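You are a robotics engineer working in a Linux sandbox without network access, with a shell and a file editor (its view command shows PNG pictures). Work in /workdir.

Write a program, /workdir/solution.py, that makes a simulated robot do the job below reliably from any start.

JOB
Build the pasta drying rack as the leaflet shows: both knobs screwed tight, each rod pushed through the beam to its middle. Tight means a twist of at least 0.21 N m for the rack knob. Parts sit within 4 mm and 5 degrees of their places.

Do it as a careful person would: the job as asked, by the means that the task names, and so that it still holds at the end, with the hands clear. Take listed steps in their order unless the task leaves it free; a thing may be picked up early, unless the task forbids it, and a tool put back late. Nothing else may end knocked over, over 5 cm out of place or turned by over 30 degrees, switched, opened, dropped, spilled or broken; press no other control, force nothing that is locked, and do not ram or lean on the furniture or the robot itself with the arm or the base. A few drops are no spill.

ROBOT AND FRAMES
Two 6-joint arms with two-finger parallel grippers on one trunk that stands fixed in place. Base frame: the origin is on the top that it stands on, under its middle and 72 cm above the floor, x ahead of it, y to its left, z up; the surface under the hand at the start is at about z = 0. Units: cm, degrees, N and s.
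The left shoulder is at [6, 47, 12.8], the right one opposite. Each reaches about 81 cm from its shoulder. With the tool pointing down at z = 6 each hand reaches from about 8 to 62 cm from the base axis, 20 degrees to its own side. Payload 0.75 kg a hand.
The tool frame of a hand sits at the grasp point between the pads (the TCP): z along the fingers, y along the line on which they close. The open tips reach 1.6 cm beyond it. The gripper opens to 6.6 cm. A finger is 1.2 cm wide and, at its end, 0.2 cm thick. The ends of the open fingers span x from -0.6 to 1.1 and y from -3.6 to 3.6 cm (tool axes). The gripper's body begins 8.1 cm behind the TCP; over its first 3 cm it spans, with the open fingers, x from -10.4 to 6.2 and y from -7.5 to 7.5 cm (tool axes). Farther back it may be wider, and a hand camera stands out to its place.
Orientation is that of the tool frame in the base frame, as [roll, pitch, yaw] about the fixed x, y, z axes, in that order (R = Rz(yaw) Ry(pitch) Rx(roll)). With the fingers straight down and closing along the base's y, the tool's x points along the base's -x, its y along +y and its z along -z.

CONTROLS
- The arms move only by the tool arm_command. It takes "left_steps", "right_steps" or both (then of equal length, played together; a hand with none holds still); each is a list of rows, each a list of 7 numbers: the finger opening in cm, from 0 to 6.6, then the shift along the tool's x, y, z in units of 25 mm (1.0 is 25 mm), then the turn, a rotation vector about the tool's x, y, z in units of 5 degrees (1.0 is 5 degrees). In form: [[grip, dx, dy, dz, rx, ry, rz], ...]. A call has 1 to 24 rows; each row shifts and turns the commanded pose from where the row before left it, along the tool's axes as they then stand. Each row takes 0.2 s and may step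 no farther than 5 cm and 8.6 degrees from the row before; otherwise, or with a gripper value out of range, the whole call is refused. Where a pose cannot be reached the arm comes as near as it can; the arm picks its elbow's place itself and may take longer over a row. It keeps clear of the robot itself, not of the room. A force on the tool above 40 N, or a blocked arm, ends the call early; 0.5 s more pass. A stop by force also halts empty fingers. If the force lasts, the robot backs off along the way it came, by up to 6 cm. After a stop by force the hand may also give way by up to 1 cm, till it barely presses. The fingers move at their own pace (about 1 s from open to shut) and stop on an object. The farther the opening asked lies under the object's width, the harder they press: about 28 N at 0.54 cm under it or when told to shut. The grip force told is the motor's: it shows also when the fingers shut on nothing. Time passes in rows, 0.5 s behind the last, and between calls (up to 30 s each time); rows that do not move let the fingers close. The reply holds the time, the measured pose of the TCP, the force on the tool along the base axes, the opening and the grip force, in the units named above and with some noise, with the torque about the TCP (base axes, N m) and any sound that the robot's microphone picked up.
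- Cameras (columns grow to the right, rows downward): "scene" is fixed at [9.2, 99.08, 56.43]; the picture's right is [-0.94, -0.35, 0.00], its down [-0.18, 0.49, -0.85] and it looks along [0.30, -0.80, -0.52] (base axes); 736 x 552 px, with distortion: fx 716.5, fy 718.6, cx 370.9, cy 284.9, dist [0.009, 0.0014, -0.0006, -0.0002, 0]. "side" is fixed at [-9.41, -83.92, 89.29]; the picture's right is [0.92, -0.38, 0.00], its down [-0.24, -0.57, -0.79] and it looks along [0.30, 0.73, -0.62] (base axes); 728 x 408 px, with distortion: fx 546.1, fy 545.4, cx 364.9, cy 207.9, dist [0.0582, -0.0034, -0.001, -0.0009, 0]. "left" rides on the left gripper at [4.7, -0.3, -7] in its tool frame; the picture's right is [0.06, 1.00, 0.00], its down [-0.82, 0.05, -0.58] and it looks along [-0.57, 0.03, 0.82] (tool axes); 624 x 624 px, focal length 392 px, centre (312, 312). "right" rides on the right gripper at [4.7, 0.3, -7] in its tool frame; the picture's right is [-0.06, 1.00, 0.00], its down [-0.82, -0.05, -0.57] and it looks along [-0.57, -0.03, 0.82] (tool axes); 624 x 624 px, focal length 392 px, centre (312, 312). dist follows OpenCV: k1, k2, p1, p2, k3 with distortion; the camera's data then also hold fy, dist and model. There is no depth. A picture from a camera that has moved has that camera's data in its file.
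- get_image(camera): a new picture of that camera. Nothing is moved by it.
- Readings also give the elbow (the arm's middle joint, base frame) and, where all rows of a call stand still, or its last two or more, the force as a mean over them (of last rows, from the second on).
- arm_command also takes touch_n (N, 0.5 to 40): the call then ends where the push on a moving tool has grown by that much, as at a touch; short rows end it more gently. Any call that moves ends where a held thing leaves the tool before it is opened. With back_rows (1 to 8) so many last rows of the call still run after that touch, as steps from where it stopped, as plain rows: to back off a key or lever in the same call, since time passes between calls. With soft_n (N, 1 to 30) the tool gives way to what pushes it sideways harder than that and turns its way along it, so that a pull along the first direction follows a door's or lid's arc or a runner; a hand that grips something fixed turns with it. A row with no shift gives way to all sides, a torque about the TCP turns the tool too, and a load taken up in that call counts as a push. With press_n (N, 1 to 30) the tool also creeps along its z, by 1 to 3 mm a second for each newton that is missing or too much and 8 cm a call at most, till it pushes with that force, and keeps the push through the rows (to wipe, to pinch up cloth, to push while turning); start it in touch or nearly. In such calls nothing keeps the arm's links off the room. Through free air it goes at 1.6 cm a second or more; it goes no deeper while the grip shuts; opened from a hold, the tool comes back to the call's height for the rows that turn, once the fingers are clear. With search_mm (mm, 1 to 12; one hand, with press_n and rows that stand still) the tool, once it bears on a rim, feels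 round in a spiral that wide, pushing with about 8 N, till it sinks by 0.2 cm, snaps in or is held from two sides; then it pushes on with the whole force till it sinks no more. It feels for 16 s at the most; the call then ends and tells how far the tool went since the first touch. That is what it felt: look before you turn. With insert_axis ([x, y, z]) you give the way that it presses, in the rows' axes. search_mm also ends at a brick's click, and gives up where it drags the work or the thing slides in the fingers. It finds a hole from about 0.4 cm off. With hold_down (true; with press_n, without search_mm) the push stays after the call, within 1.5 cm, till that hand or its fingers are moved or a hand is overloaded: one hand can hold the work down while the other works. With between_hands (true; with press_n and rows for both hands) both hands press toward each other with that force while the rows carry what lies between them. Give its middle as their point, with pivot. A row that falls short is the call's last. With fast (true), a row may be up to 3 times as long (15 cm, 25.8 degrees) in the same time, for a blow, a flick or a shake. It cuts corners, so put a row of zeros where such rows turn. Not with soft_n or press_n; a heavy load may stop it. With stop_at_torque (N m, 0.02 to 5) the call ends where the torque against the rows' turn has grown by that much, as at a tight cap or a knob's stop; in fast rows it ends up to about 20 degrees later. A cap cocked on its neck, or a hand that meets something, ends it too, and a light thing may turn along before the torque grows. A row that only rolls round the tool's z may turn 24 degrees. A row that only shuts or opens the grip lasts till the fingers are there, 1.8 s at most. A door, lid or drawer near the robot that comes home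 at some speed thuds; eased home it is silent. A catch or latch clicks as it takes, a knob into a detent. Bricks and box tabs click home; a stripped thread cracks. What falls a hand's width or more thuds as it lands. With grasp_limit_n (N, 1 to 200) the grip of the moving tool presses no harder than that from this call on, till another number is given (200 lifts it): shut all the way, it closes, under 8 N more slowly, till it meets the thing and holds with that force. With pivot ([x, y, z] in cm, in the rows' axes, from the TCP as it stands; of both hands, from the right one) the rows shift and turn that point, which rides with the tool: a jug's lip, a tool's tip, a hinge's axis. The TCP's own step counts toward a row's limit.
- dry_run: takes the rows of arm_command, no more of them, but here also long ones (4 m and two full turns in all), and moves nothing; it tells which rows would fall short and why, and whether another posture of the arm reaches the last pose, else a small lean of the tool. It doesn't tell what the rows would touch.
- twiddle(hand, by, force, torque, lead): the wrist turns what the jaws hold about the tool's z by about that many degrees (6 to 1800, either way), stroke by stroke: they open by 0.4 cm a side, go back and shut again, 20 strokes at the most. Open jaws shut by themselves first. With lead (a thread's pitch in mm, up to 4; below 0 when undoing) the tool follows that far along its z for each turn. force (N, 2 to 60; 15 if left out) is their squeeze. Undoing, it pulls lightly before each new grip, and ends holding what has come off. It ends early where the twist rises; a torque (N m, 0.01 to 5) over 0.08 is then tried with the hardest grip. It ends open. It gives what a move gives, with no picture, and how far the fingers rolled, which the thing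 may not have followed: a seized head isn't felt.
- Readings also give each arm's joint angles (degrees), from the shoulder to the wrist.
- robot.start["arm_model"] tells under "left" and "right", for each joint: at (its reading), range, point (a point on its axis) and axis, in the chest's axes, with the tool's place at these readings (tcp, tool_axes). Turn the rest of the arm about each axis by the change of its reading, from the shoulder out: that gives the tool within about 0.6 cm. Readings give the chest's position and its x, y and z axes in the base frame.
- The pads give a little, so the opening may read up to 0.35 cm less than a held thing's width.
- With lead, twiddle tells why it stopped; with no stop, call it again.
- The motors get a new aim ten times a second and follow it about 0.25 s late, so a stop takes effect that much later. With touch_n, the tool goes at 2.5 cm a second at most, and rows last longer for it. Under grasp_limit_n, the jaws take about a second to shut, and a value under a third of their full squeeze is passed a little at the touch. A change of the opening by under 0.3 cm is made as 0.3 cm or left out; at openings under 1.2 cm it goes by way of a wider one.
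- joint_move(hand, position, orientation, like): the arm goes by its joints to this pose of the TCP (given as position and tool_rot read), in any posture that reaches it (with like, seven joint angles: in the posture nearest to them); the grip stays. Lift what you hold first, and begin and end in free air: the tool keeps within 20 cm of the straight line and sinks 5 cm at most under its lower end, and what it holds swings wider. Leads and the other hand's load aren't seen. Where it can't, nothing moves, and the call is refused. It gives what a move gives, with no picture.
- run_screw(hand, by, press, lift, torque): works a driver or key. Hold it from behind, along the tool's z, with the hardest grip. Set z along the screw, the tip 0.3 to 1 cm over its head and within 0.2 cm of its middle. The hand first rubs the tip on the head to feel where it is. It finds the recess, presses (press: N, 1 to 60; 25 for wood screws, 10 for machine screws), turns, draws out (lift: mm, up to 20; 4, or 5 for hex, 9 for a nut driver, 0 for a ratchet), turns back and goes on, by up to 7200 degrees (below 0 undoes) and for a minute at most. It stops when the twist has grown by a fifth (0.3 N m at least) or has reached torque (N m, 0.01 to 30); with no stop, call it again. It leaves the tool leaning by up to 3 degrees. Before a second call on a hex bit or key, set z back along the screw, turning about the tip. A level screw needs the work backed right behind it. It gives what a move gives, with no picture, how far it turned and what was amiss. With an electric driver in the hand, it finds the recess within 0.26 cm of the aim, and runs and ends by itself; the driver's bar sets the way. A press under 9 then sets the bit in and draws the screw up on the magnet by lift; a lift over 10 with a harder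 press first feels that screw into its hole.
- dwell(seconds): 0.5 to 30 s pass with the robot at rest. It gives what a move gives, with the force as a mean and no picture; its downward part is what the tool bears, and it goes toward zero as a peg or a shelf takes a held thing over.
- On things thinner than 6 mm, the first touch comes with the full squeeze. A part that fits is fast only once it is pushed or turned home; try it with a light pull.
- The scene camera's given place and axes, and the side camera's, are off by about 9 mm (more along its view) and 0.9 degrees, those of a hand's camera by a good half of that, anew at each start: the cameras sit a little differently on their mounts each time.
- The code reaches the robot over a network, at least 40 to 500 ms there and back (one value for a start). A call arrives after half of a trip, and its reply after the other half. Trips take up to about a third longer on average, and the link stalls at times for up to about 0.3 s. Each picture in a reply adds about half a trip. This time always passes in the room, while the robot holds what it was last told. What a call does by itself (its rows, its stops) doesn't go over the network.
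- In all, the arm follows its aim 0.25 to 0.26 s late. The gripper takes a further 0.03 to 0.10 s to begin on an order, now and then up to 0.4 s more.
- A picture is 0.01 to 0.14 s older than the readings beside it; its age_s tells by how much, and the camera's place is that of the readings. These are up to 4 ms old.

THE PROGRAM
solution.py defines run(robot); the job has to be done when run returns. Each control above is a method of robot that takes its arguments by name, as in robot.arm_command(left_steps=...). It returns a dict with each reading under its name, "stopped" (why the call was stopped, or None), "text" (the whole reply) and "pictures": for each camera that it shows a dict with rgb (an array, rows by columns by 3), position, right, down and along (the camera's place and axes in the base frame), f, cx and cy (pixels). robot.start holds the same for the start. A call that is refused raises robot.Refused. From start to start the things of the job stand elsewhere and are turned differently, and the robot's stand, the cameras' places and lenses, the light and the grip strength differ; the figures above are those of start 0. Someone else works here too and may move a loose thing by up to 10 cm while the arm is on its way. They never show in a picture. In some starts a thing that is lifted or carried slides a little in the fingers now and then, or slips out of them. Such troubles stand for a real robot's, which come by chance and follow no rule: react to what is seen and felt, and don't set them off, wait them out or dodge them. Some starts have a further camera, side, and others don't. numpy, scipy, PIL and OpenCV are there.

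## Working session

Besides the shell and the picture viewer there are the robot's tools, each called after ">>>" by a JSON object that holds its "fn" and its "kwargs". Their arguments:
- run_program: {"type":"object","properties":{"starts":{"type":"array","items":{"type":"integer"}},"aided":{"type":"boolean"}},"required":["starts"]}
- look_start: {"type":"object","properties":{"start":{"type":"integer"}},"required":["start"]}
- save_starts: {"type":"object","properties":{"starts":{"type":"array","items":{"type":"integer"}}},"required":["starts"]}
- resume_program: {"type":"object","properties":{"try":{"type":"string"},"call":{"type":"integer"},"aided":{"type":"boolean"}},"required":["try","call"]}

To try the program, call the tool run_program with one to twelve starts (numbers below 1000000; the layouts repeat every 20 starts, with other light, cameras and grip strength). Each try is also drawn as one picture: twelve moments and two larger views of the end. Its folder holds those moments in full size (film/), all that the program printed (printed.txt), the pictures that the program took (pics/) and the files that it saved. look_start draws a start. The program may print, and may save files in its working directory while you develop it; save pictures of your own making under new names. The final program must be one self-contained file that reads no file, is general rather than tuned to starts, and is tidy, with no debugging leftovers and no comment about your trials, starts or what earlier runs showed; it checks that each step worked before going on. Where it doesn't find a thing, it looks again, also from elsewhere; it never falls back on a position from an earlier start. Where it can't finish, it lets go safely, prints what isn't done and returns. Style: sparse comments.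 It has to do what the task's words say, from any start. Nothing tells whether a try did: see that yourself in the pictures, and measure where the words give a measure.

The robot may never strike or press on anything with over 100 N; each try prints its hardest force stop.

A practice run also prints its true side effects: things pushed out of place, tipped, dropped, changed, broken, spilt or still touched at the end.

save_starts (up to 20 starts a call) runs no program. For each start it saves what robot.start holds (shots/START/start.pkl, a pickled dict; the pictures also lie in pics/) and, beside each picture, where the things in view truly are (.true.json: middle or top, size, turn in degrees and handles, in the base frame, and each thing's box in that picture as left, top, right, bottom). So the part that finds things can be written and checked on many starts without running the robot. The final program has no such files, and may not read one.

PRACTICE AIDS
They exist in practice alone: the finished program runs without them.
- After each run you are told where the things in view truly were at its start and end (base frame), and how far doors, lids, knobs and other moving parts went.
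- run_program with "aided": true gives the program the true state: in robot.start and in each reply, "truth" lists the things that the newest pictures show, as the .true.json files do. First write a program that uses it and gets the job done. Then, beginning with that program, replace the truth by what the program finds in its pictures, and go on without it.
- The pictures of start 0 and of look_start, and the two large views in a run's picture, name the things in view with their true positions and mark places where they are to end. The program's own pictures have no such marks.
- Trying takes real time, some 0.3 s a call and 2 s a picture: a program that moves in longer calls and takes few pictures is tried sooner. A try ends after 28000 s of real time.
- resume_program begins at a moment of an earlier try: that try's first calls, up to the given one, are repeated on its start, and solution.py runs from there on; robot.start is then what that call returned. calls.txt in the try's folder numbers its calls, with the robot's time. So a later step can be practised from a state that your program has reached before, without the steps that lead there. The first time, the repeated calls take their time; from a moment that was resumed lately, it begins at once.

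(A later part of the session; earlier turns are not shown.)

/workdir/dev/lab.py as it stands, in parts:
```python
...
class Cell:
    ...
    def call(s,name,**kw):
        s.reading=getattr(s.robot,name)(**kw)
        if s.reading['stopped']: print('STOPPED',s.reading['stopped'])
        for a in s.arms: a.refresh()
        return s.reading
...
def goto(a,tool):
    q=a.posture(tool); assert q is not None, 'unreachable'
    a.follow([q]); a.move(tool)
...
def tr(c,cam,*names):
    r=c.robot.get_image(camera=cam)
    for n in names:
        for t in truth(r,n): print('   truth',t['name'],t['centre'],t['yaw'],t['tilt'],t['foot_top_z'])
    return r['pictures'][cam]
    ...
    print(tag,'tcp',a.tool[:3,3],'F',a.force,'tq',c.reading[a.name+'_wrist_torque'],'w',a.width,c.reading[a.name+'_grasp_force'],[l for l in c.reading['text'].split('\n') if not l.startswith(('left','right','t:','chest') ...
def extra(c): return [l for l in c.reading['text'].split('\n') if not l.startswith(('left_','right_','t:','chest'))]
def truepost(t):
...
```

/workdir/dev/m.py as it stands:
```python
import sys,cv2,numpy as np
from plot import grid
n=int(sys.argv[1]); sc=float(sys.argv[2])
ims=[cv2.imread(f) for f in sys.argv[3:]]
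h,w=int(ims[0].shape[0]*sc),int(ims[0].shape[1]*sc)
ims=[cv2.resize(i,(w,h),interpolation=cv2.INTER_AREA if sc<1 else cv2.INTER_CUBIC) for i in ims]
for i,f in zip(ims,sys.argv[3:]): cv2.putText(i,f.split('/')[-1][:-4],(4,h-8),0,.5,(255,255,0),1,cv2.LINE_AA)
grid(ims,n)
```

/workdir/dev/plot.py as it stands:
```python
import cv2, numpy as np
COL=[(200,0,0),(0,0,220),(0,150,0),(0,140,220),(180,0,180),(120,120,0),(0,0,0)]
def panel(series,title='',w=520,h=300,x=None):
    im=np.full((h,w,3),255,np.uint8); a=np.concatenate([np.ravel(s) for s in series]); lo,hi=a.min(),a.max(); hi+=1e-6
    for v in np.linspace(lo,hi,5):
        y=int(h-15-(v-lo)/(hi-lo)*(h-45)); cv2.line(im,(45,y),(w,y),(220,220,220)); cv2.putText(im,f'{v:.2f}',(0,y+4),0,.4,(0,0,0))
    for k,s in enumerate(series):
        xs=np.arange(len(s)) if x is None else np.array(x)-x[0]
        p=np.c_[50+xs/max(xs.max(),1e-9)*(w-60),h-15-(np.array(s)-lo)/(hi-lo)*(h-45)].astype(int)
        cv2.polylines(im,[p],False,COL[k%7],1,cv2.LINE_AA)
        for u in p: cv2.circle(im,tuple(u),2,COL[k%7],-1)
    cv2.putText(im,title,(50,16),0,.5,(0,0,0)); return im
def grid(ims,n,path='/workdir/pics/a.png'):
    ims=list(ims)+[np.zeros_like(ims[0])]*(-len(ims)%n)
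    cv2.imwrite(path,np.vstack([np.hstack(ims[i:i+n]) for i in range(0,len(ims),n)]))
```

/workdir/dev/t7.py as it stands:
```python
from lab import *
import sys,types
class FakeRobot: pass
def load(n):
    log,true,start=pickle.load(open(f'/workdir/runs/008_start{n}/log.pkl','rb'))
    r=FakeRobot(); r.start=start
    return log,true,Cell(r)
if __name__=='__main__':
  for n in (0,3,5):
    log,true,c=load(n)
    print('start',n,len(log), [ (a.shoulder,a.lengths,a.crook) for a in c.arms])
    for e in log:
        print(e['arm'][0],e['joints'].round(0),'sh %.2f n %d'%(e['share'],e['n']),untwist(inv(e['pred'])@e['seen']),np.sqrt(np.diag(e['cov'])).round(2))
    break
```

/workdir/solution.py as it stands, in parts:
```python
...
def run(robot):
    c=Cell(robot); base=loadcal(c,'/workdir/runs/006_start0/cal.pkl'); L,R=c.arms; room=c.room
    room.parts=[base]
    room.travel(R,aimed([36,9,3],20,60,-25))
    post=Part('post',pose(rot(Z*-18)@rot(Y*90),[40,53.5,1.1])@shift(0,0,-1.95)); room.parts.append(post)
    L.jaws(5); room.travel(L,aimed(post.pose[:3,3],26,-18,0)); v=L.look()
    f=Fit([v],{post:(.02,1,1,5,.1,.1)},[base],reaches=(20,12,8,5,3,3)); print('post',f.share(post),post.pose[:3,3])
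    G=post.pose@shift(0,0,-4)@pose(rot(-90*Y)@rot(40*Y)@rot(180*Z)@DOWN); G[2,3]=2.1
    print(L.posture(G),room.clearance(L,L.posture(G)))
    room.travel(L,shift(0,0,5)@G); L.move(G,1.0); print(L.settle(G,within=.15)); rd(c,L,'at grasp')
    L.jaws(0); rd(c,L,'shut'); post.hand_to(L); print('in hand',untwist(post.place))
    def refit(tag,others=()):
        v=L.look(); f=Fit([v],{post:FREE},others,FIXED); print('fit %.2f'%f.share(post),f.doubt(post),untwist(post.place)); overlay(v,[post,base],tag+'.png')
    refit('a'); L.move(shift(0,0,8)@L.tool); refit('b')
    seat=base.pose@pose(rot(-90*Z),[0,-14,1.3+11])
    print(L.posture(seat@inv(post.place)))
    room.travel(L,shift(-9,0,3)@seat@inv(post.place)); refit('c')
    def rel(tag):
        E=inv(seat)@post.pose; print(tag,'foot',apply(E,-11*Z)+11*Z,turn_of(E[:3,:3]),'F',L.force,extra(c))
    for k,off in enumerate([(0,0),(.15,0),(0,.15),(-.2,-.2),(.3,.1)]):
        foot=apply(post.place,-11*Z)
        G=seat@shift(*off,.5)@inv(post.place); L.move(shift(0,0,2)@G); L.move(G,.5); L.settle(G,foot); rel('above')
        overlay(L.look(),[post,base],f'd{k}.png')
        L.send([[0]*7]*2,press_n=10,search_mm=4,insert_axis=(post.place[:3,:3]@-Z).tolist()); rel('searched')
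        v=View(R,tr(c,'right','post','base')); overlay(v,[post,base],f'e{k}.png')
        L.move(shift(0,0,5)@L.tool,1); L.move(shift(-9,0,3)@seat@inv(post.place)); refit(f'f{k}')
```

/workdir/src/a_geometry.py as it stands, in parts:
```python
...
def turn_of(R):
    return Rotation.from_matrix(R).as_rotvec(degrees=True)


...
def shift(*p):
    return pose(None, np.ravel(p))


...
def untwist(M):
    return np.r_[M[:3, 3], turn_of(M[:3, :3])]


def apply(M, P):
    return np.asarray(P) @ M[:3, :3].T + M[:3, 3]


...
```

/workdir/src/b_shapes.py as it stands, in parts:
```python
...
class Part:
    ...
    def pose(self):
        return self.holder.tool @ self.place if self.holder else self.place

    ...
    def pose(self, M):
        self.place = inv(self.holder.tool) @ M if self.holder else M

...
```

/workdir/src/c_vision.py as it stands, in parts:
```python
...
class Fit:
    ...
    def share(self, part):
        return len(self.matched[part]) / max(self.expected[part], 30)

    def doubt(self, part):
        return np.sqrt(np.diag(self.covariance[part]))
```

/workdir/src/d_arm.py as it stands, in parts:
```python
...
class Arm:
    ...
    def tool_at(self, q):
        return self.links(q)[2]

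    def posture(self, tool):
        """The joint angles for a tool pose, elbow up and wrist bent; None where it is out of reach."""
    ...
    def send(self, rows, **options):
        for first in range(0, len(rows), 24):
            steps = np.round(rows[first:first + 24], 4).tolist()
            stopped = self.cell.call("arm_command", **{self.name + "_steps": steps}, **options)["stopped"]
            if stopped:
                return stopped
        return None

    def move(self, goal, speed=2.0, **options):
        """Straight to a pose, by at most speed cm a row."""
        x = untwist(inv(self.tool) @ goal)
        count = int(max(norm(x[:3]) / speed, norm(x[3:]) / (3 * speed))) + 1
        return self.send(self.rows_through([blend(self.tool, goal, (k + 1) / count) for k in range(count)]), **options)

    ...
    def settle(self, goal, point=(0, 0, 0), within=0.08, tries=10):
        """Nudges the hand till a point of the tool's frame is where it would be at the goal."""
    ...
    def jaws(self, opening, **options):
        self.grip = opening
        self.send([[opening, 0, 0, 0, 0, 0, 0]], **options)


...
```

```bash
cd /workdir; head -12 runs/012_start0/printed.txt | cut -c1-200; python3 dev/m.py 3 .8 runs/012_start0/{c,d0,e0,f0,d1,e1}.png; sed -i "s/'left_','right_','t:'/'left','right','t:'/" dev/lab.py
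```

```text
post 0.9428571428571428 [38.39 53.95  1.1 ]
[   5.91   25.89  105.38   15.16   86.35 -162.19] 0.4301622539412586
True
at grasp tcp [34.65 55.26  2.03] F [1.5 0.6 1.7] tq [-0.01, 0.1, 0.02] w 5.0 0.0 []
shut tcp [34.65 55.29  1.98] F [2.3 0.  2.8] tq [-0.08, 0.02, 0.19] w 2.13 28.0 []
in hand [  3.61   0.12  -1.89 163.03   0.41  75.9 ]
fit 0.75 [0.02 0.05 0.47 0.06 0.17 4.93] [  3.67  -0.01  -1.82 162.91   1.69  75.45]
fit 0.48 [0.03 0.08 0.99 0.3  0.91 7.3 ] [  3.63  -0.04  -1.87 163.16   1.11  75.54]
[-37.72  12.57 114.85 -71.06  34.46 -80.24]
fit 0.94 [0.01 0.02 0.17 0.05 0.13 1.58] [   3.63   -0.03   -1.86 -163.23   -0.56  -75.69]
above foot [-0.01 -0.02  0.45] [-0.23  0.34 -0.05] F [ 0.5 -0.6 -4.2] ["left joints allow a turn about the tool's z of: [250.0, -90.0]"]
searched foot [ 0.72  0.47 -0.09] [ 1.03 -1.83  0.41] F [0.4 2.5 6.6] ["left joints allow a turn about the tool's z of: [240.0, -100.0]", 'the left tool went since the first touch: [0.0, -0.03, -0.26]
```

View /workdir/pics/a.png

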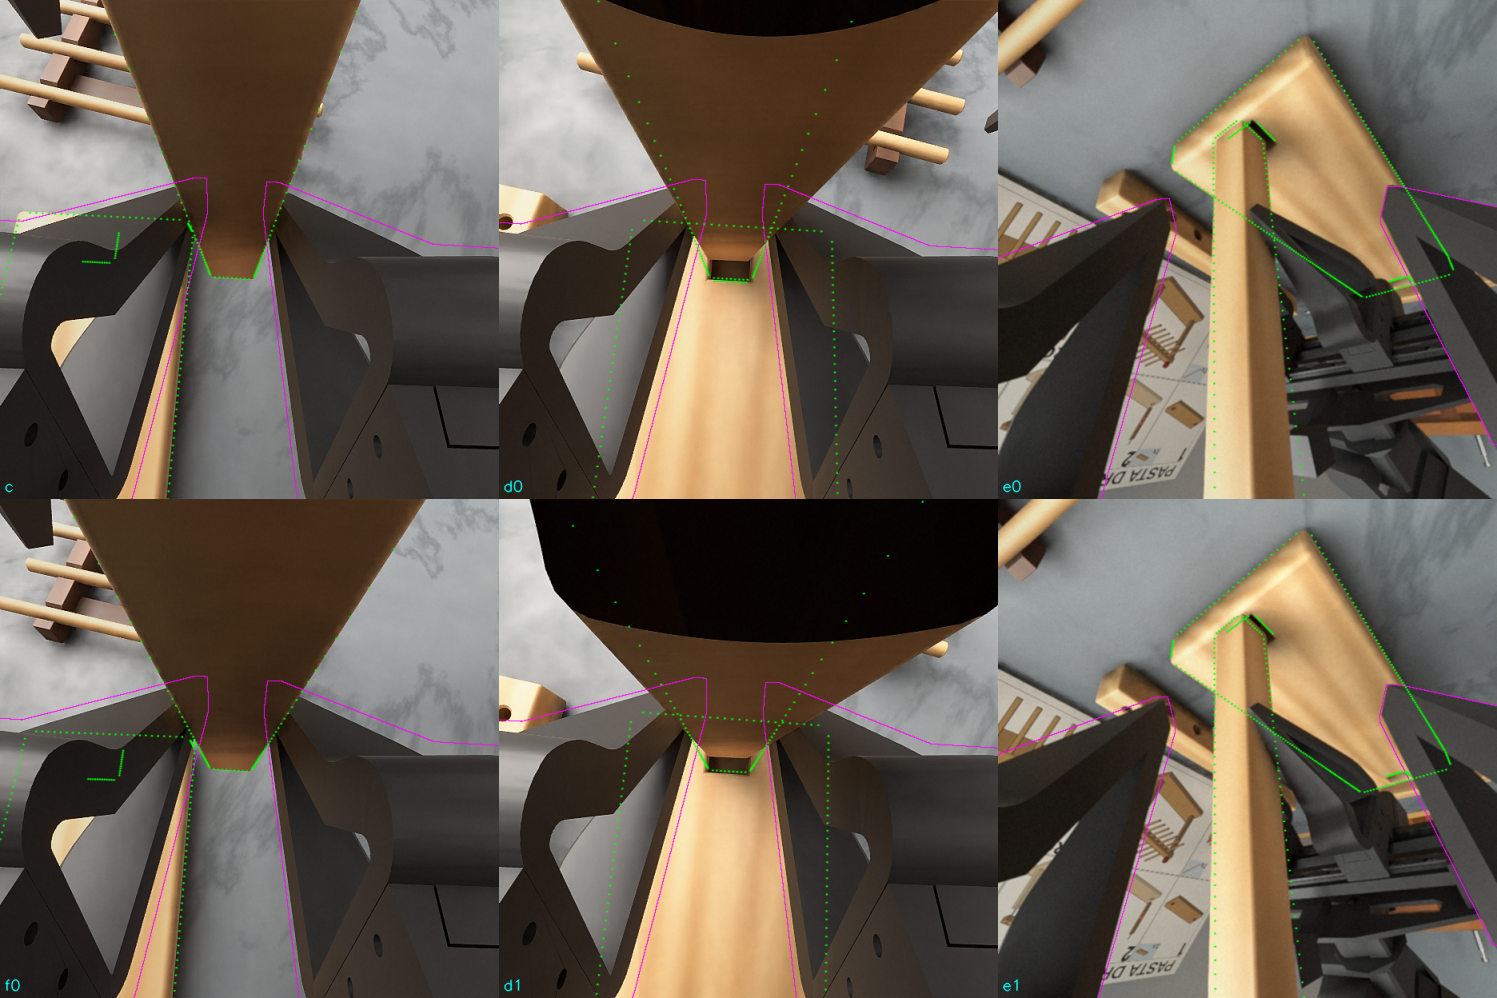

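```bash
cd /workdir; sed -i 's/aimed(\[36,9,3\],20,60,-25)/aimed([36,9,3],28,50,-50)/' solution.py; sed -i "s/    def rel(tag):/    print('clear old',end=' '); j=R.joints; R.joints=R.posture(aimed([36,9,3],20,60,-25)); q=L.posture(shift(0,0,1)@seat@inv(post.place)); print(room.clearance(L,q,skip=[base]),end=' '); R.joints=j; print('new',room.clearance(L,q,skip=[base]))\n    def rel(tag):/" solution.py; sed -i "s/v=View(R,tr(c,'right','post','base'))/v=View(R,tr(c,'right','post'))/" solution.py; sed -i "s/for t in truth(r,n): print/for t in truth(r,n):\n            if t['centre'][2]>1.25 or n!='post': print/" dev/lab.py
```

```text
(no output)
```

>>> {"fn": "run_program", "kwargs": {"starts": [0], "aided": true}}

```text
start 0: the program ran to its end; ended at 177 s after 94 calls; force stops 0; side effects: dr post0 is still touched; picture: runs/013_start0/film.png
truly, at the start (base frame, cm): drying rack base middle [34.4, 22.9, 1.3], turned -83.0 degrees; drilled beam middle [48.3, 23.4, 1.4], turned -91.0 degrees; rack post middle [39.4, 53.5, 1.1], turned -108.0 degrees; rack post middle [35.2, 44.5, 1.1], turned -93.0 degrees; drying rod middle [36.2, -1.1, 1.7], turned -94.0 degrees; drying rod middle [35.2, -5.0, 1.7], turned -94.0 degrees; drying rod middle [35.4, -9.1, 1.7], turned -94.0 degrees; drying rod middle [35.5, -13.1, 1.7], turned -94.0 degrees; drying rod middle [34.5, -17.0, 1.7], turned -94.0 degrees; drying rod middle [34.4, -21.0, 1.7], turned -94.0 degrees; drying rod middle [33.5, -25.0, 1.7], turned -94.0 degrees; rack knob middle [17.8, 19.3, 1.2], turned 52.0 degrees; rack knob middle [14.2, 33.3, 1.2], turned 30.0 degrees; rod rest middle [35.0, -13.1, 1.0], turned -94.0 degrees; press barrel middle [32.0, -34.5, 4.8],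 turned -90.0 degrees; bronze pasta die middle [23.5, -34.0, 0.8], turned 0.0 degrees
truly, at the end (base frame, cm): drying rack base middle [27.0, 21.2, 1.3], turned -84.0 degrees; drilled beam middle [48.3, 23.4, 1.4], turned -91.0 degrees; rack post middle [28.0, 8.5, 19.0], turned -173.0 degrees; rack post middle [35.2, 44.5, 1.1], turned -93.0 degrees; drying rod middle [36.2, -1.1, 1.7], turned -94.0 degrees; drying rod middle [35.2, -5.0, 1.7], turned -94.0 degrees; drying rod middle [35.4, -9.1, 1.7], turned -94.0 degrees; drying rod middle [35.5, -13.1, 1.7], turned -94.0 degrees; drying rod middle [34.5, -17.0, 1.7], turned -94.0 degrees; drying rod middle [34.4, -21.0, 1.7], turned -94.0 degrees; drying rod middle [33.5, -25.0, 1.7], turned -94.0 degrees; rack knob middle [17.8, 19.3, 1.2], turned 52.0 degrees; rack knob middle [14.2, 33.3, 1.2], turned 30.0 degrees; rod rest middle [35.0, -13.1, 1.0], turned -94.0 degrees; press barrel middle [32.0, -34.5, 4.8], turned -90.0 degrees; bronze pasta die middle [23.5, -34.0, 0.8], turned 0.0 degrees
[-37.85  12.43 115.13 -71.48  33.93 -79.94]
fit 0.94 [0.01 0.02 0.17 0.05 0.13 1.57] [  3.66  -0.06  -1.87 163.27   0.29  75.5 ]
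clear old -2.0344617841747072 new 3.6000000768785587
above foot [-0.02  0.04  0.47] [ 0.07 -0.04 -0.1 ] F [-0.4 -0.9 -3.6] []
searched foot [0.75 0.45 0.  ] [ 1.22 -1.66 -1.68] F [-3.5  2.1  7.7] ['the left tool went since the first touch: [-0.08, -0.17, -0.19]']
   truth rack post [36.5, 8.2, 15.6] -174.0 3 [2.5, 28.6]
fit 0.90 [0.01 0.02 0.16 0.06 0.16 1.56] [   3.95   -0.01   -1.82 -160.51   -0.17  -80.63]
above foot [ 0.06 -0.12  0.27] [-0.3   0.42 -0.11] F [ 2.  -1.9 -3. ] []
STOPPED stopped in row 2 (left hand): it sank and bears again, or is held from two sides; the commanded pose is now the measured one
searched foot [ 0.14 -0.07 -2.  ] [ 0.67 -2.14 -0.11] F [1.2 0.8 2.1] ['the left tool went since the first touch: [-0.32, 0.5, -2.18]', 'stopped in row 2 (left hand): it sank and bears again, or is held from two sides; the commanded pose is now the measured one']
   truth rack post [36.1, 9.0, 13.5] -173.0 0 [0.5, 26.4]
fit 0.92 [0.01 0.02 0.15 0.06 0.18 1.55] [   4.03   -0.01   -1.75 -159.46   -0.33  -83.2 ]
above foot [0.02 0.14 0.44] [-0.06 -0.03 -0.02] F [-0.6 -0.3 -2.9] []
searched foot [ 0.72  0.82 -0.01] [ 0.55 -2.06 -1.21] F [-3.8  1.5  9.8] ['the left tool went since the first touch: [0.3, 0.06, -0.14]']
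   truth rack post [37.1, 8.6, 15.6] -174.0 0 [2.6, 28.5]
fit 0.86 [0.02 0.02 0.15 0.06 0.21 1.56] [   4.18   -0.04   -1.68 -158.53   -0.36  -84.86]
above foot [-0.17 -0.19  0.43] [ 0.25  0.01 -0.14] F [ 0.3 -0.8  1.6] []
STOPPED stopped in row 2 (left hand): it sank and bears again, or is held from two sides; the commanded pose is now the measured one
searched foot [-0.08 -0.39 -1.85] [ 0.67 -1.51 -0.37] F [-0.8  1.3  0.9] ['the left tool went since the first touch: [-0.26, 0.13, -2.03]', 'stopped in row 2 (left hand): it sank and bears again, or is held from two sides; the commanded pose is now the measured one']
   truth rack post [35.7, 9.0, 13.5] -173.0 2 [0.5, 26.5]
fit 0.15 [0.93 0.37 1.   2.91 7.46 7.98] [   4.13    0.17   -1.75 -156.95   -2.39  -81.95]
above foot [0.33 0.11 0.46] [-0.38  0.04  0.13] F [-0.2 -0.3 -3.2] []
searched foot [ 0.97  0.55 -2.46] [ 0.59 -1.63 -1.44] F [-6.2  3.7 10.3] ['the left tool went since the first touch: [-0.1, -0.02, -0.28]']
   truth rack post [37.1, 8.2, 13.0] -174.0 3 [0.0, 26.0]
fit 0.32 [0.04 0.03 0.71 0.3  0.78 2.15] [   3.76    0.08   -1.71 -158.52   -0.78  -82.69]
```

```bash
cd /workdir; python3 - <<'EOF'
s=open('solution.py').read()
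s=s[:s.index("    print('clear old'")]+'''    def foot(): return apply(inv(seat)@post.pose,-11*Z)+11*Z
    rng=np.random.default_rng(0); f0=apply(post.place,-11*Z)
    L.move(seat@shift(0,0,3)@inv(post.place))
    for k in range(26):
        off=rng.uniform(-.2,.2,2)
        G=seat@shift(*off,.3)@inv(post.place); L.move(G,.5); L.settle(G,f0,within=.12,tries=4); a=foot()
        L.move(shift(0,0,-.3)@L.tool,.1); b=foot(); F=L.force
        L.move(shift(0,0,-.3)@L.tool,.1); d=foot(); F2=L.force
        L.move(shift(0,0,-.2)@L.tool,.1); e=foot()
        print(k,a,b,d,e,'F %.1f %.1f %.1f'%(F[2],F2[2],L.force[2]),turn_of((inv(seat)@post.pose)[:3,:3]).round(1))
        L.move(shift(0,0,1.6)@L.tool,.4)
        if k%6==5:
            L.move(shift(0,0,2)@L.tool); L.move(shift(-9,0,3)@seat@inv(post.place)); refit(f'f{k}'); tr(c,'right','base'); L.move(seat@shift(0,0,3)@inv(post.place))
'''
s=s.replace("print('fit %.2f'%f.share(post),f.doubt(post),untwist(post.place))","print('fit %.2f'%f.share(post),apply(post.place,-11*Z),post.place[:3,2])")
open('solution.py','w').write(s)
EOF
```

```text
(no output)
```

>>> {"fn": "run_program", "kwargs": {"starts": [0], "aided": true}}

```text
start 0: the program ran to its end; ended at 300 s after 241 calls; force stops 0; side effects: dr post0 is still touched; picture: runs/014_start0/film.png
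truly, at the start (base frame, cm): drying rack base middle [34.4, 22.9, 1.3], turned -83.0 degrees; drilled beam middle [48.3, 23.4, 1.4], turned -91.0 degrees; rack post middle [39.4, 53.5, 1.1], turned -108.0 degrees; rack post middle [35.2, 44.5, 1.1], turned -93.0 degrees; drying rod middle [36.2, -1.1, 1.7], turned -94.0 degrees; drying rod middle [35.2, -5.0, 1.7], turned -94.0 degrees; drying rod middle [35.4, -9.1, 1.7], turned -94.0 degrees; drying rod middle [35.5, -13.1, 1.7], turned -94.0 degrees; drying rod middle [34.5, -17.0, 1.7], turned -94.0 degrees; drying rod middle [34.4, -21.0, 1.7], turned -94.0 degrees; drying rod middle [33.5, -25.0, 1.7], turned -94.0 degrees; rack knob middle [17.8, 19.3, 1.2], turned 52.0 degrees; rack knob middle [14.2, 33.3, 1.2], turned 30.0 degrees; rod rest middle [35.0, -13.1, 1.0], turned -94.0 degrees; press barrel middle [32.0, -34.5, 4.8], turned -90.0 degrees; bronze pasta die middle [23.5, -34.0, 0.8], turned 0.0 degrees
truly, at the end (base frame, cm): drying rack base middle [34.1, 23.3, 1.3], turned -83.0 degrees; drilled beam middle [48.3, 23.4, 1.4], turned -91.0 degrees; rack post middle [36.2, 7.8, 15.2], turned -173.0 degrees; rack post middle [35.2, 44.5, 1.1], turned -93.0 degrees; drying rod middle [36.2, -1.1, 1.7], turned -94.0 degrees; drying rod middle [35.2, -5.0, 1.7], turned -94.0 degrees; drying rod middle [35.4, -9.1, 1.7], turned -94.0 degrees; drying rod middle [35.5, -13.1, 1.7], turned -94.0 degrees; drying rod middle [34.5, -17.0, 1.7], turned -94.0 degrees; drying rod middle [34.4, -21.0, 1.7], turned -94.0 degrees; drying rod middle [33.5, -25.0, 1.7], turned -94.0 degrees; rack knob middle [17.8, 19.3, 1.2], turned 52.0 degrees; rack knob middle [14.2, 33.3, 1.2], turned 30.0 degrees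; rod rest middle [35.0, -13.1, 1.0], turned -94.0 degrees; drying rack leaflet middle [65.9, 21.9, 11.8], turned -89.0 degrees; press barrel middle [32.0, -34.5, 4.8], turned -90.0 degrees
] [ 0.22 -0.2   0.16] [ 0.31 -0.2   0.14] [ 0.43 -0.17  0.13] F 1.5 5.2 6.7 [ 0.2 -0.6  0.2]
7 [ 0.01 -0.19  0.28] [ 0.09 -0.07  0.34] [0.19 0.04 0.44] [0.25 0.1  0.42] F -1.0 -0.1 0.2 [ 0.7 -0.4 -0.1]
8 [0.12 0.12 0.21] [0.1  0.05 0.12] [0.19 0.06 0.12] [0.24 0.1  0.14] F 1.2 3.9 10.1 [-0.  -0.4  0.2]
9 [-0.03 -0.    0.4 ] [-0.01  0.04  0.4 ] [0.05 0.1  0.42] [0.04 0.15 0.4 ] F -0.8 -1.0 1.1 [ 0.6 -0.6 -0. ]
10 [-0.17 -0.15  0.51] [-0.17 -0.18  0.33] [-0.14 -0.21  0.02] [-0.13 -0.17 -0.02] F 0.4 1.1 3.7 [ 0.2 -0.4 -0.1]
11 [-0.08  0.1   0.2 ] [0.04 0.1  0.15] [0.17 0.14 0.15] [0.25 0.15 0.15] F 4.1 6.6 7.5 [-0.  -0.7  0.2]
fit 0.98 [-4.61 -0.12  5.23] [ 0.75  0.01 -0.66]
   truth drying rack base [34.1, 23.3, 1.3] -83.0 0 [0.0, 2.6]
12 [-0.11  0.03  0.16] [-0.06  0.01  0.17] [0.07 0.04 0.16] [0.16 0.04 0.17] F 4.2 5.8 8.2 [ 0.1 -0.4 -0.1]
13 [0.36 0.48 0.56] [0.44 0.38 0.23] [0.47 0.35 0.19] [0.54 0.37 0.19] F 0.6 3.9 5.6 [ 0.4 -0.9  0.3]
14 [0.16 0.12 0.32] [0.26 0.14 0.38] [0.26 0.15 0.33] [0.25 0.18 0.33] F -1.3 -0.6 -0.2 [ 0.2 -0.2  0.1]
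15 [ 0.01 -0.08  0.22] [ 0.05 -0.07  0.16] [ 0.18 -0.03  0.17] [ 0.25 -0.    0.18] F 2.9 5.0 8.3 [-0.2 -0.5  0.2]
16 [-0.09  0.    0.29] [0.02 0.12 0.34] [-0.02  0.11  0.2 ] [-0.01  0.12  0.17] F -1.5 -0.6 0.3 [ 0.4 -0.3 -0.1]
17 [ 0.04 -0.16  0.31] [ 0.13 -0.12  0.18] [ 0.25 -0.07  0.17] [ 0.32 -0.04  0.17] F 2.1 4.7 6.5 [ 0.2 -0.8 -0.1]
fit 0.98 [-4.63 -0.14  5.25] [ 0.75  0.01 -0.66]
   truth drying rack base [34.1, 23.3, 1.3] -83.0 0 [0.0, 2.6]
18 [-0.03  0.13  0.17] [0.03 0.15 0.13] [0.1  0.14 0.14] [0.19 0.18 0.14] F 2.0 5.8 6.8 [ 0.2 -0.6  0. ]
19 [ 0.24 -0.03  0.31] [0.3  0.05 0.37] [0.34 0.12 0.39] [0.46 0.16 0.45] F -2.9 -0.6 -1.0 [ 0.6 -0.7 -0. ]
20 [-0.03 -0.05  0.3 ] [ 0.08 -0.08  0.13] [ 0.16 -0.03  0.14] [ 0.24 -0.    0.14] F 4.7 6.7 8.3 [ 0.1 -0.7  0. ]
21 [ 0.   -0.14  0.23] [0.13 0.01 0.42] [0.32 0.14 0.53] [0.37 0.16 0.53] F -1.1 1.4 0.8 [ 0.9 -0.7  0.1]
22 [-0.08  0.19  0.53] [-0.11  0.23  0.2 ] [-0.01  0.23  0.13] [0.06 0.29 0.14] F 1.1 4.5 4.8 [ 0.1 -0.5  0.3]
23 [-0.03  0.1   0.32] [0.1  0.14 0.43] [0.14 0.18 0.44] [0.21 0.18 0.42] F -0.9 -1.4 -0.3 [ 0.8 -0.7 -0.3]
fit 0.98 [-4.57 -0.14  5.27] [ 0.75  0.01 -0.67]
   truth drying rack base [34.1, 23.3, 1.3] -83.0 0 [0.0, 2.6]
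24 [-0.04  0.22  0.46] [-0.06  0.2   0.45] [-0.05  0.2   0.46] [-0.    0.2   0.45] F 8.6 10.2 11.0 [ 0.1 -0.8  0.3]
25 [ 0.31 -0.02  0.45] [ 0.48 -0.01  0.45] [0.61 0.02 0.44] [0.7  0.03 0.39] F 6.7 8.0 9.4 [ 0.3 -1.1  0. ]
```

```bash
cd /workdir; cat runs/014_start0/printed.txt | head -30 | cut -c1-170
```

```text
post 0.9619047619047619 [38.43 53.95  1.1 ]
[   5.9    25.94  105.28   15.16   86.39 -162.19] 0.43015001476710535
True
at grasp tcp [34.54 55.2   1.99] F [1.3 0.3 0.8] tq [-0.01, 0.04, 0.05] w 5.0 0.1 []
shut tcp [34.52 55.2   1.99] F [ 0.8 -0.6  0.6] tq [0.02, -0.13, 0.01] w 2.13 28.5 []
in hand [   3.71   -0.01   -1.96 -163.19   -0.04  -75.93]
fit 0.76 [-4.68 -0.01  5.24] [ 0.76 -0.   -0.65]
fit 0.48 [-4.72  0.    5.19] [ 0.76 -0.   -0.65]
[-37.75  12.65 114.94 -71.44  34.23 -79.54]
fit 0.92 [-4.67 -0.06  5.18] [ 0.76 -0.   -0.65]
0 [ 0.08 -0.01  0.28] [ 0.03 -0.05  0.12] [-0.01 -0.02 -0.05] [ 0.03  0.03 -0.11] F 1.5 1.6 2.8 [ 0.2 -0.3  0.3]
1 [-0.23 -0.2   0.29] [-0.17 -0.12  0.33] [-0.15 -0.17  0.3 ] [-0.07 -0.15  0.34] F -1.7 -0.9 0.5 [ 0.7 -0.7 -0.3]
2 [0.2  0.23 0.36] [0.27 0.17 0.13] [0.36 0.21 0.13] [0.43 0.26 0.13] F 2.8 4.5 8.2 [-0.3 -1.   0.3]
3 [0.01 0.05 0.23] [0.15 0.1  0.35] [0.26 0.16 0.5 ] [0.31 0.22 0.57] F -3.1 -1.3 -1.4 [ 0.4 -0.7 -0.3]
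4 [0.05 0.22 0.28] [0.04 0.16 0.15] [0.06 0.18 0.05] [0.11 0.2  0.05] F 0.0 7.1 7.9 [-0.2 -0.7  0.3]
5 [ 0.31 -0.22  0.69] [ 0.38 -0.19  0.72] [ 0.38 -0.17  0.56] [ 0.37 -0.19  0.39] F 0.5 1.6 0.6 [ 0.4 -0.8 -0.1]
fit 0.94 [-4.63 -0.05  5.25] [ 0.75  0.   -0.66]
   truth drying rack base [34.3, 23.1, 1.3] -83.0 0 [0.0, 2.6]
6 [ 0.15 -0.11  0.27] [ 0.22 -0.2   0.16] [ 0.31 -0.2   0.14] [ 0.43 -0.17  0.13] F 1.5 5.2 6.7 [ 0.2 -0.6  0.2]
7 [ 0.01 -0.19  0.28] [ 0.09 -0.07  0.34] [0.19 0.04 0.44] [0.25 0.1  0.42] F -1.0 -0.1 0.2 [ 0.7 -0.4 -0.1]
8 [0.12 0.12 0.21] [0.1  0.05 0.12] [0.19 0.06 0.12] [0.24 0.1  0.14] F 1.2 3.9 10.1 [-0.  -0.4  0.2]
9 [-0.03 -0.    0.4 ] [-0.01  0.04  0.4 ] [0.05 0.1  0.42] [0.04 0.15 0.4 ] F -0.8 -1.0 1.1 [ 0.6 -0.6 -0. ]
10 [-0.17 -0.15  0.51] [-0.17 -0.18  0.33] [-0.14 -0.21  0.02] [-0.13 -0.17 -0.02] F 0.4 1.1 3.7 [ 0.2 -0.4 -0.1]
11 [-0.08  0.1   0.2 ] [0.04 0.1  0.15] [0.17 0.14 0.15] [0.25 0.15 0.15] F 4.1 6.6 7.5 [-0.  -0.7  0.2]
fit 0.98 [-4.61 -0.12  5.23] [ 0.75  0.01 -0.66]
   truth drying rack base [34.1, 23.3, 1.3] -83.0 0 [0.0, 2.6]
12 [-0.11  0.03  0.16] [-0.06  0.01  0.17] [0.07 0.04 0.16] [0.16 0.04 0.17] F 4.2 5.8 8.2 [ 0.1 -0.4 -0.1]
13 [0.36 0.48 0.56] [0.44 0.38 0.23] [0.47 0.35 0.19] [0.54 0.37 0.19] F 0.6 3.9 5.6 [ 0.4 -0.9  0.3]
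14 [0.16 0.12 0.32] [0.26 0.14 0.38] [0.26 0.15 0.33] [0.25 0.18 0.33] F -1.3 -0.6 -0.2 [ 0.2 -0.2  0.1]
15 [ 0.01 -0.08  0.22] [ 0.05 -0.07  0.16] [ 0.18 -0.03  0.17] [ 0.25 -0.    0.18] F 2.9 5.0 8.3 [-0.2 -0.5  0.2]
```

```bash
cd /workdir; cat > solution.py <<'EOF'
import sys; sys.path.insert(0,'/workdir/dev')
from lab import *
def run(robot):
    c=Cell(robot); L,R=c.arms
    goto(R,pose(DOWN,[26,-24,20])); L.jaws(0)
    G=pose(rot(Z*-83)@rot(-50*Y)@rot(Z*180)@DOWN,[36,10,12]); goto(L,G)
    eul=Rotation.from_matrix(G[:3,:3]).as_euler('xyz',degrees=True)
    c.call('joint_move',hand='left',position=G[:3,3].tolist(),orientation=eul.tolist(),like=c.reading['left_joint angles']); print(extra(c),L.tool[:3,3])
    cmd=[G]; log=[]
    def rec(tag): log.append((tag,c.reading['t'],cmd[0].copy(),L.read_tool,L.posture(cmd[0]),L.read_joints,L.force))
    def go(d,n=1,still=0,tag=''):
        x=cmd[0][:3,:3].T@np.array(d,float)/n; L.send([[0,*x/2.5,0,0,0]]*n+[[0]*7]*still); cmd[0]=shift(d)@cmd[0]; rec(tag)
    rec('start')
    for d in (2,-2):
        go([0,0,d],4,tag='step')
        for i in range(10): go([0,0,0],tag='zero')
    for d in (2,-2):
        go([0,0,d],4,tag='step')
        for i in range(6): c.call('dwell',seconds=1); rec('dwell')
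    for d in (2,-2):
        go([0,0,d],4,tag='step')
        for i in range(4): go([0,0,0],24,tag='long')
    for d in [.2]*10+[-.2]*16+[.2]*6: go([0,0,d],tag='tri')
    for d in [.2]*8+[-.2]*14+[.2]*6: go([d,0,0],tag='trix')
    for d in [1,1,1,-1,-1,-1,-1,1,1,-1]: go([0,0,d],10,tag='slow')
    pickle.dump(log,open('log.pkl','wb'))
EOF
cat > dev/t11.py <<'EOF'
import sys,pickle,numpy as np
from plot import *
L=pickle.load(open(sys.argv[1],'rb'))
ims=[panel([[l[5][j]-L[0][4][j] for l in L],[l[4][j]-L[0][4][j] for l in L]],f'joint {j+1} meas (blue), cmd (red)',w=800,h=230) for j in range(6)]
ims+=[panel([[(l[3]-l[2])[k,3] for l in L] for k in range(3)],'xyz err',w=800,h=230),panel([[l[6][k] for l in L] for k in range(3)],'force',w=800,h=230)]
grid(ims,2)
EOF
```

```text
(no output)
```

>>> {"fn": "run_program", "kwargs": {"starts": [0]}}

```text
start 0: the program ran to its end; ended at 185 s after 122 calls; force stops 0; side effects: none; picture: runs/015_start0/film.png
truly, at the start (base frame, cm): drying rack base middle [34.4, 22.9, 1.3], turned -83.0 degrees; drilled beam middle [48.3, 23.4, 1.4], turned -91.0 degrees; rack post middle [39.4, 53.5, 1.1], turned -108.0 degrees; rack post middle [35.2, 44.5, 1.1], turned -93.0 degrees; drying rod middle [36.2, -1.1, 1.7], turned -94.0 degrees; drying rod middle [35.2, -5.0, 1.7], turned -94.0 degrees; drying rod middle [35.4, -9.1, 1.7], turned -94.0 degrees; drying rod middle [35.5, -13.1, 1.7], turned -94.0 degrees; drying rod middle [34.5, -17.0, 1.7], turned -94.0 degrees; drying rod middle [34.4, -21.0, 1.7], turned -94.0 degrees; drying rod middle [33.5, -25.0, 1.7], turned -94.0 degrees; rack knob middle [17.8, 19.3, 1.2], turned 52.0 degrees; rack knob middle [14.2, 33.3, 1.2], turned 30.0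 degrees; rod rest middle [35.0, -13.1, 1.0], turned -94.0 degrees; press barrel middle [32.0, -34.5, 4.8], turned -90.0 degrees; bronze pasta die middle [23.5, -34.0, 0.8], turned 0.0 degrees
truly, at the end (base frame, cm): drying rack base middle [34.4, 22.9, 1.3], turned -83.0 degrees; drilled beam middle [48.3, 23.4, 1.4], turned -91.0 degrees; rack post middle [39.4, 53.5, 1.1], turned -108.0 degrees; rack post middle [35.2, 44.5, 1.1], turned -93.0 degrees; drying rod middle [36.2, -1.1, 1.7], turned -94.0 degrees; drying rod middle [35.2, -5.0, 1.7], turned -94.0 degrees; drying rod middle [35.4, -9.1, 1.7], turned -94.0 degrees; drying rod middle [35.5, -13.1, 1.7], turned -94.0 degrees; drying rod middle [34.5, -17.0, 1.7], turned -94.0 degrees; drying rod middle [34.4, -21.0, 1.7], turned -94.0 degrees; drying rod middle [33.5, -25.0, 1.7], turned -94.0 degrees; rack knob middle [17.8, 19.3, 1.2], turned 52.0 degrees; rack knob middle [14.2, 33.3, 1.2], turned 30.0 degrees; press barrel middle [32.0, -34.5, 4.8], turned -90.0 degrees; bronze pasta die middle [23.5, -34.0, 0.8], turned 0.0 degrees; rod rest middle [35.0, -13.1, 1.0], turned -94.0 degrees
[] [35.91 10.05 11.83]
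```

```bash
cd /workdir; python3 dev/t11.py runs/015_start0/log.pkl
```

```text
(no output)
```

View /workdir/pics/a.png

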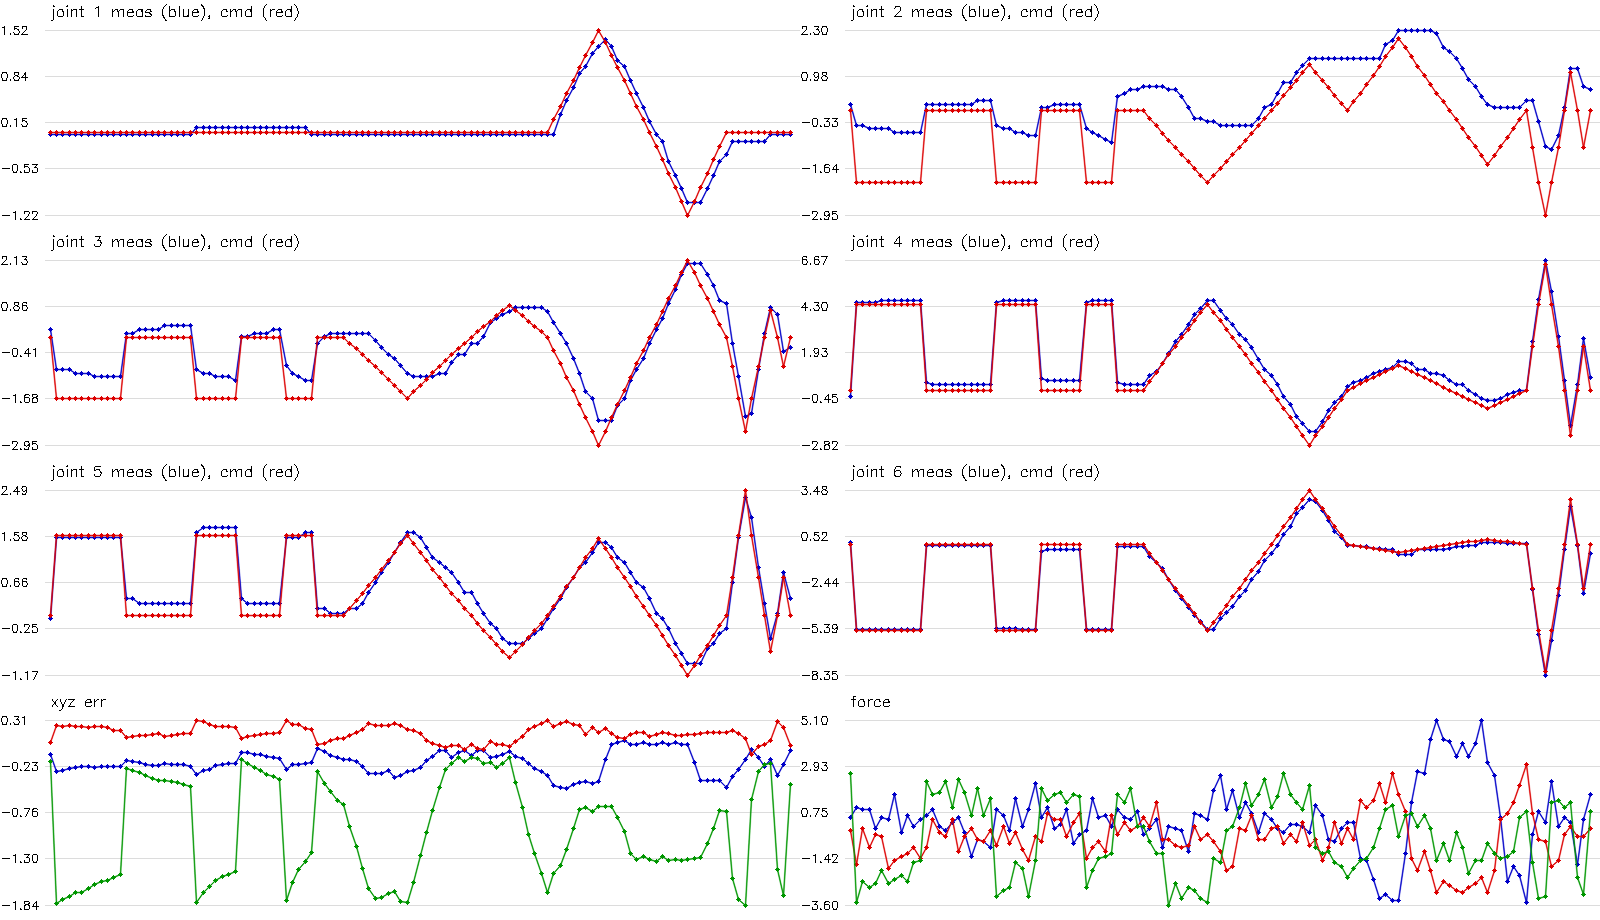

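```bash
cd /workdir/dev; cat > t12.py <<'EOF'
from t7 import *
log,_,c=load(0); L=c.left
G=pickle.load(open('/workdir/runs/015_start0/log.pkl','rb'))
E=np.array([np.r_[(L.tool_at(l[5])-l[3])[:3,3],turn_of(L.tool_at(l[5])[:3,:3]@l[3][:3,:3].T)] for l in G]); print(E.mean(0).round(3),E.std(0).round(3))
for n in (0,3,5):
  log,_,c=load(n)
  for a in c.arms:
    M=np.array([untwist(inv(a.tool_at(e['joints']))@e['read']) for e in log if e['arm']==a.name]); print(n,a.name,M.mean(0).round(3),M.std(0).round(3))
s=c.robot.start; p=s['pictures']['left']; print({k:v for k,v in p.items() if k!='rgb'}); print(s['arm_model']['left']); print(s['left_position'],s['left_tool_rot'])
EOF
python3 t12.py
```

```text
[-0.   -0.02 -0.01 -0.04 -0.04 -0.04] [0.02 0.02 0.03 0.04 0.06 0.05]
0 left [  4.72  -0.29  -6.98 -28.13 -26.46  83.49] [0.03 0.03 0.02 0.06 0.08 0.05]
0 right [  4.7    0.3   -7.01 -26.88 -28.58  90.19] [0.07 0.07 0.03 0.1  0.08 0.06]
3 left [  4.72  -0.29  -7.   -28.11 -26.49  83.63] [0.02 0.02 0.03 0.09 0.07 0.06]
3 right [  4.74   0.31  -6.99 -26.9  -28.63  90.34] [0.06 0.06 0.04 0.07 0.06 0.06]
5 left [  4.73  -0.29  -6.98 -28.08 -26.49  83.67] [0.03 0.02 0.03 0.08 0.1  0.06]
5 right [  4.71   0.27  -7.06 -26.93 -28.58  90.23] [0.04 0.05 0.03 0.09 0.13 0.07]
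{'position': array([30.62, 29.78, 33.11]), 'right': array([-0.05,  1.  ,  0.01]), 'down': array([0.82, 0.04, 0.57]), 'along': array([ 0.57,  0.04, -0.82]), 'f': 392.0, 'cx': 312.0, 'cy': 312.0, 'age_s': 0.07}
{'at': [30.08, -3.25, 0.0, 87.53, -0.11, 96.57, 29.83], 'range': [[-175.0, 175.0], [-104.0, 70.0], [0.0, 0.0], [2.0, 178.0], [-175.0, 175.0], [-105.0, 126.0], [-175.0, 175.0]], 'point': [[6.0, 47.0, -4.8], [6.0, 47.0, 0.0], [6.0, 47.0, 0.0], [9.68, 44.87, 30.29], [26.9, 34.9, 32.28], [35.51, 29.91, 33.28], [35.38, 30.0, 22.8]], 'axis': [[0.0, 0.0, -1.0], [0.5013, 0.8653, 0.0], [0.0, 0.0, 0.0], [0.5013, 0.8653, 0.0], [-0.861, 0.4988, -0.0995], [0.5011, 0.8654, 0.0019], [0.0119, -0.0091, 0.9999]], 'slides': [False, False, False, False, False, False, False], 'tcp': [35.27, 30.09, 13.31], 'tool_axes': [[-0.9999, 0.0034, 0.0112], [0.0035, 1.0, 0.0091], [-0.0111, 0.0091, -0.9999]]}
[35.27, 30.09, 26.11] [179.5, -0.6, 179.8]
```

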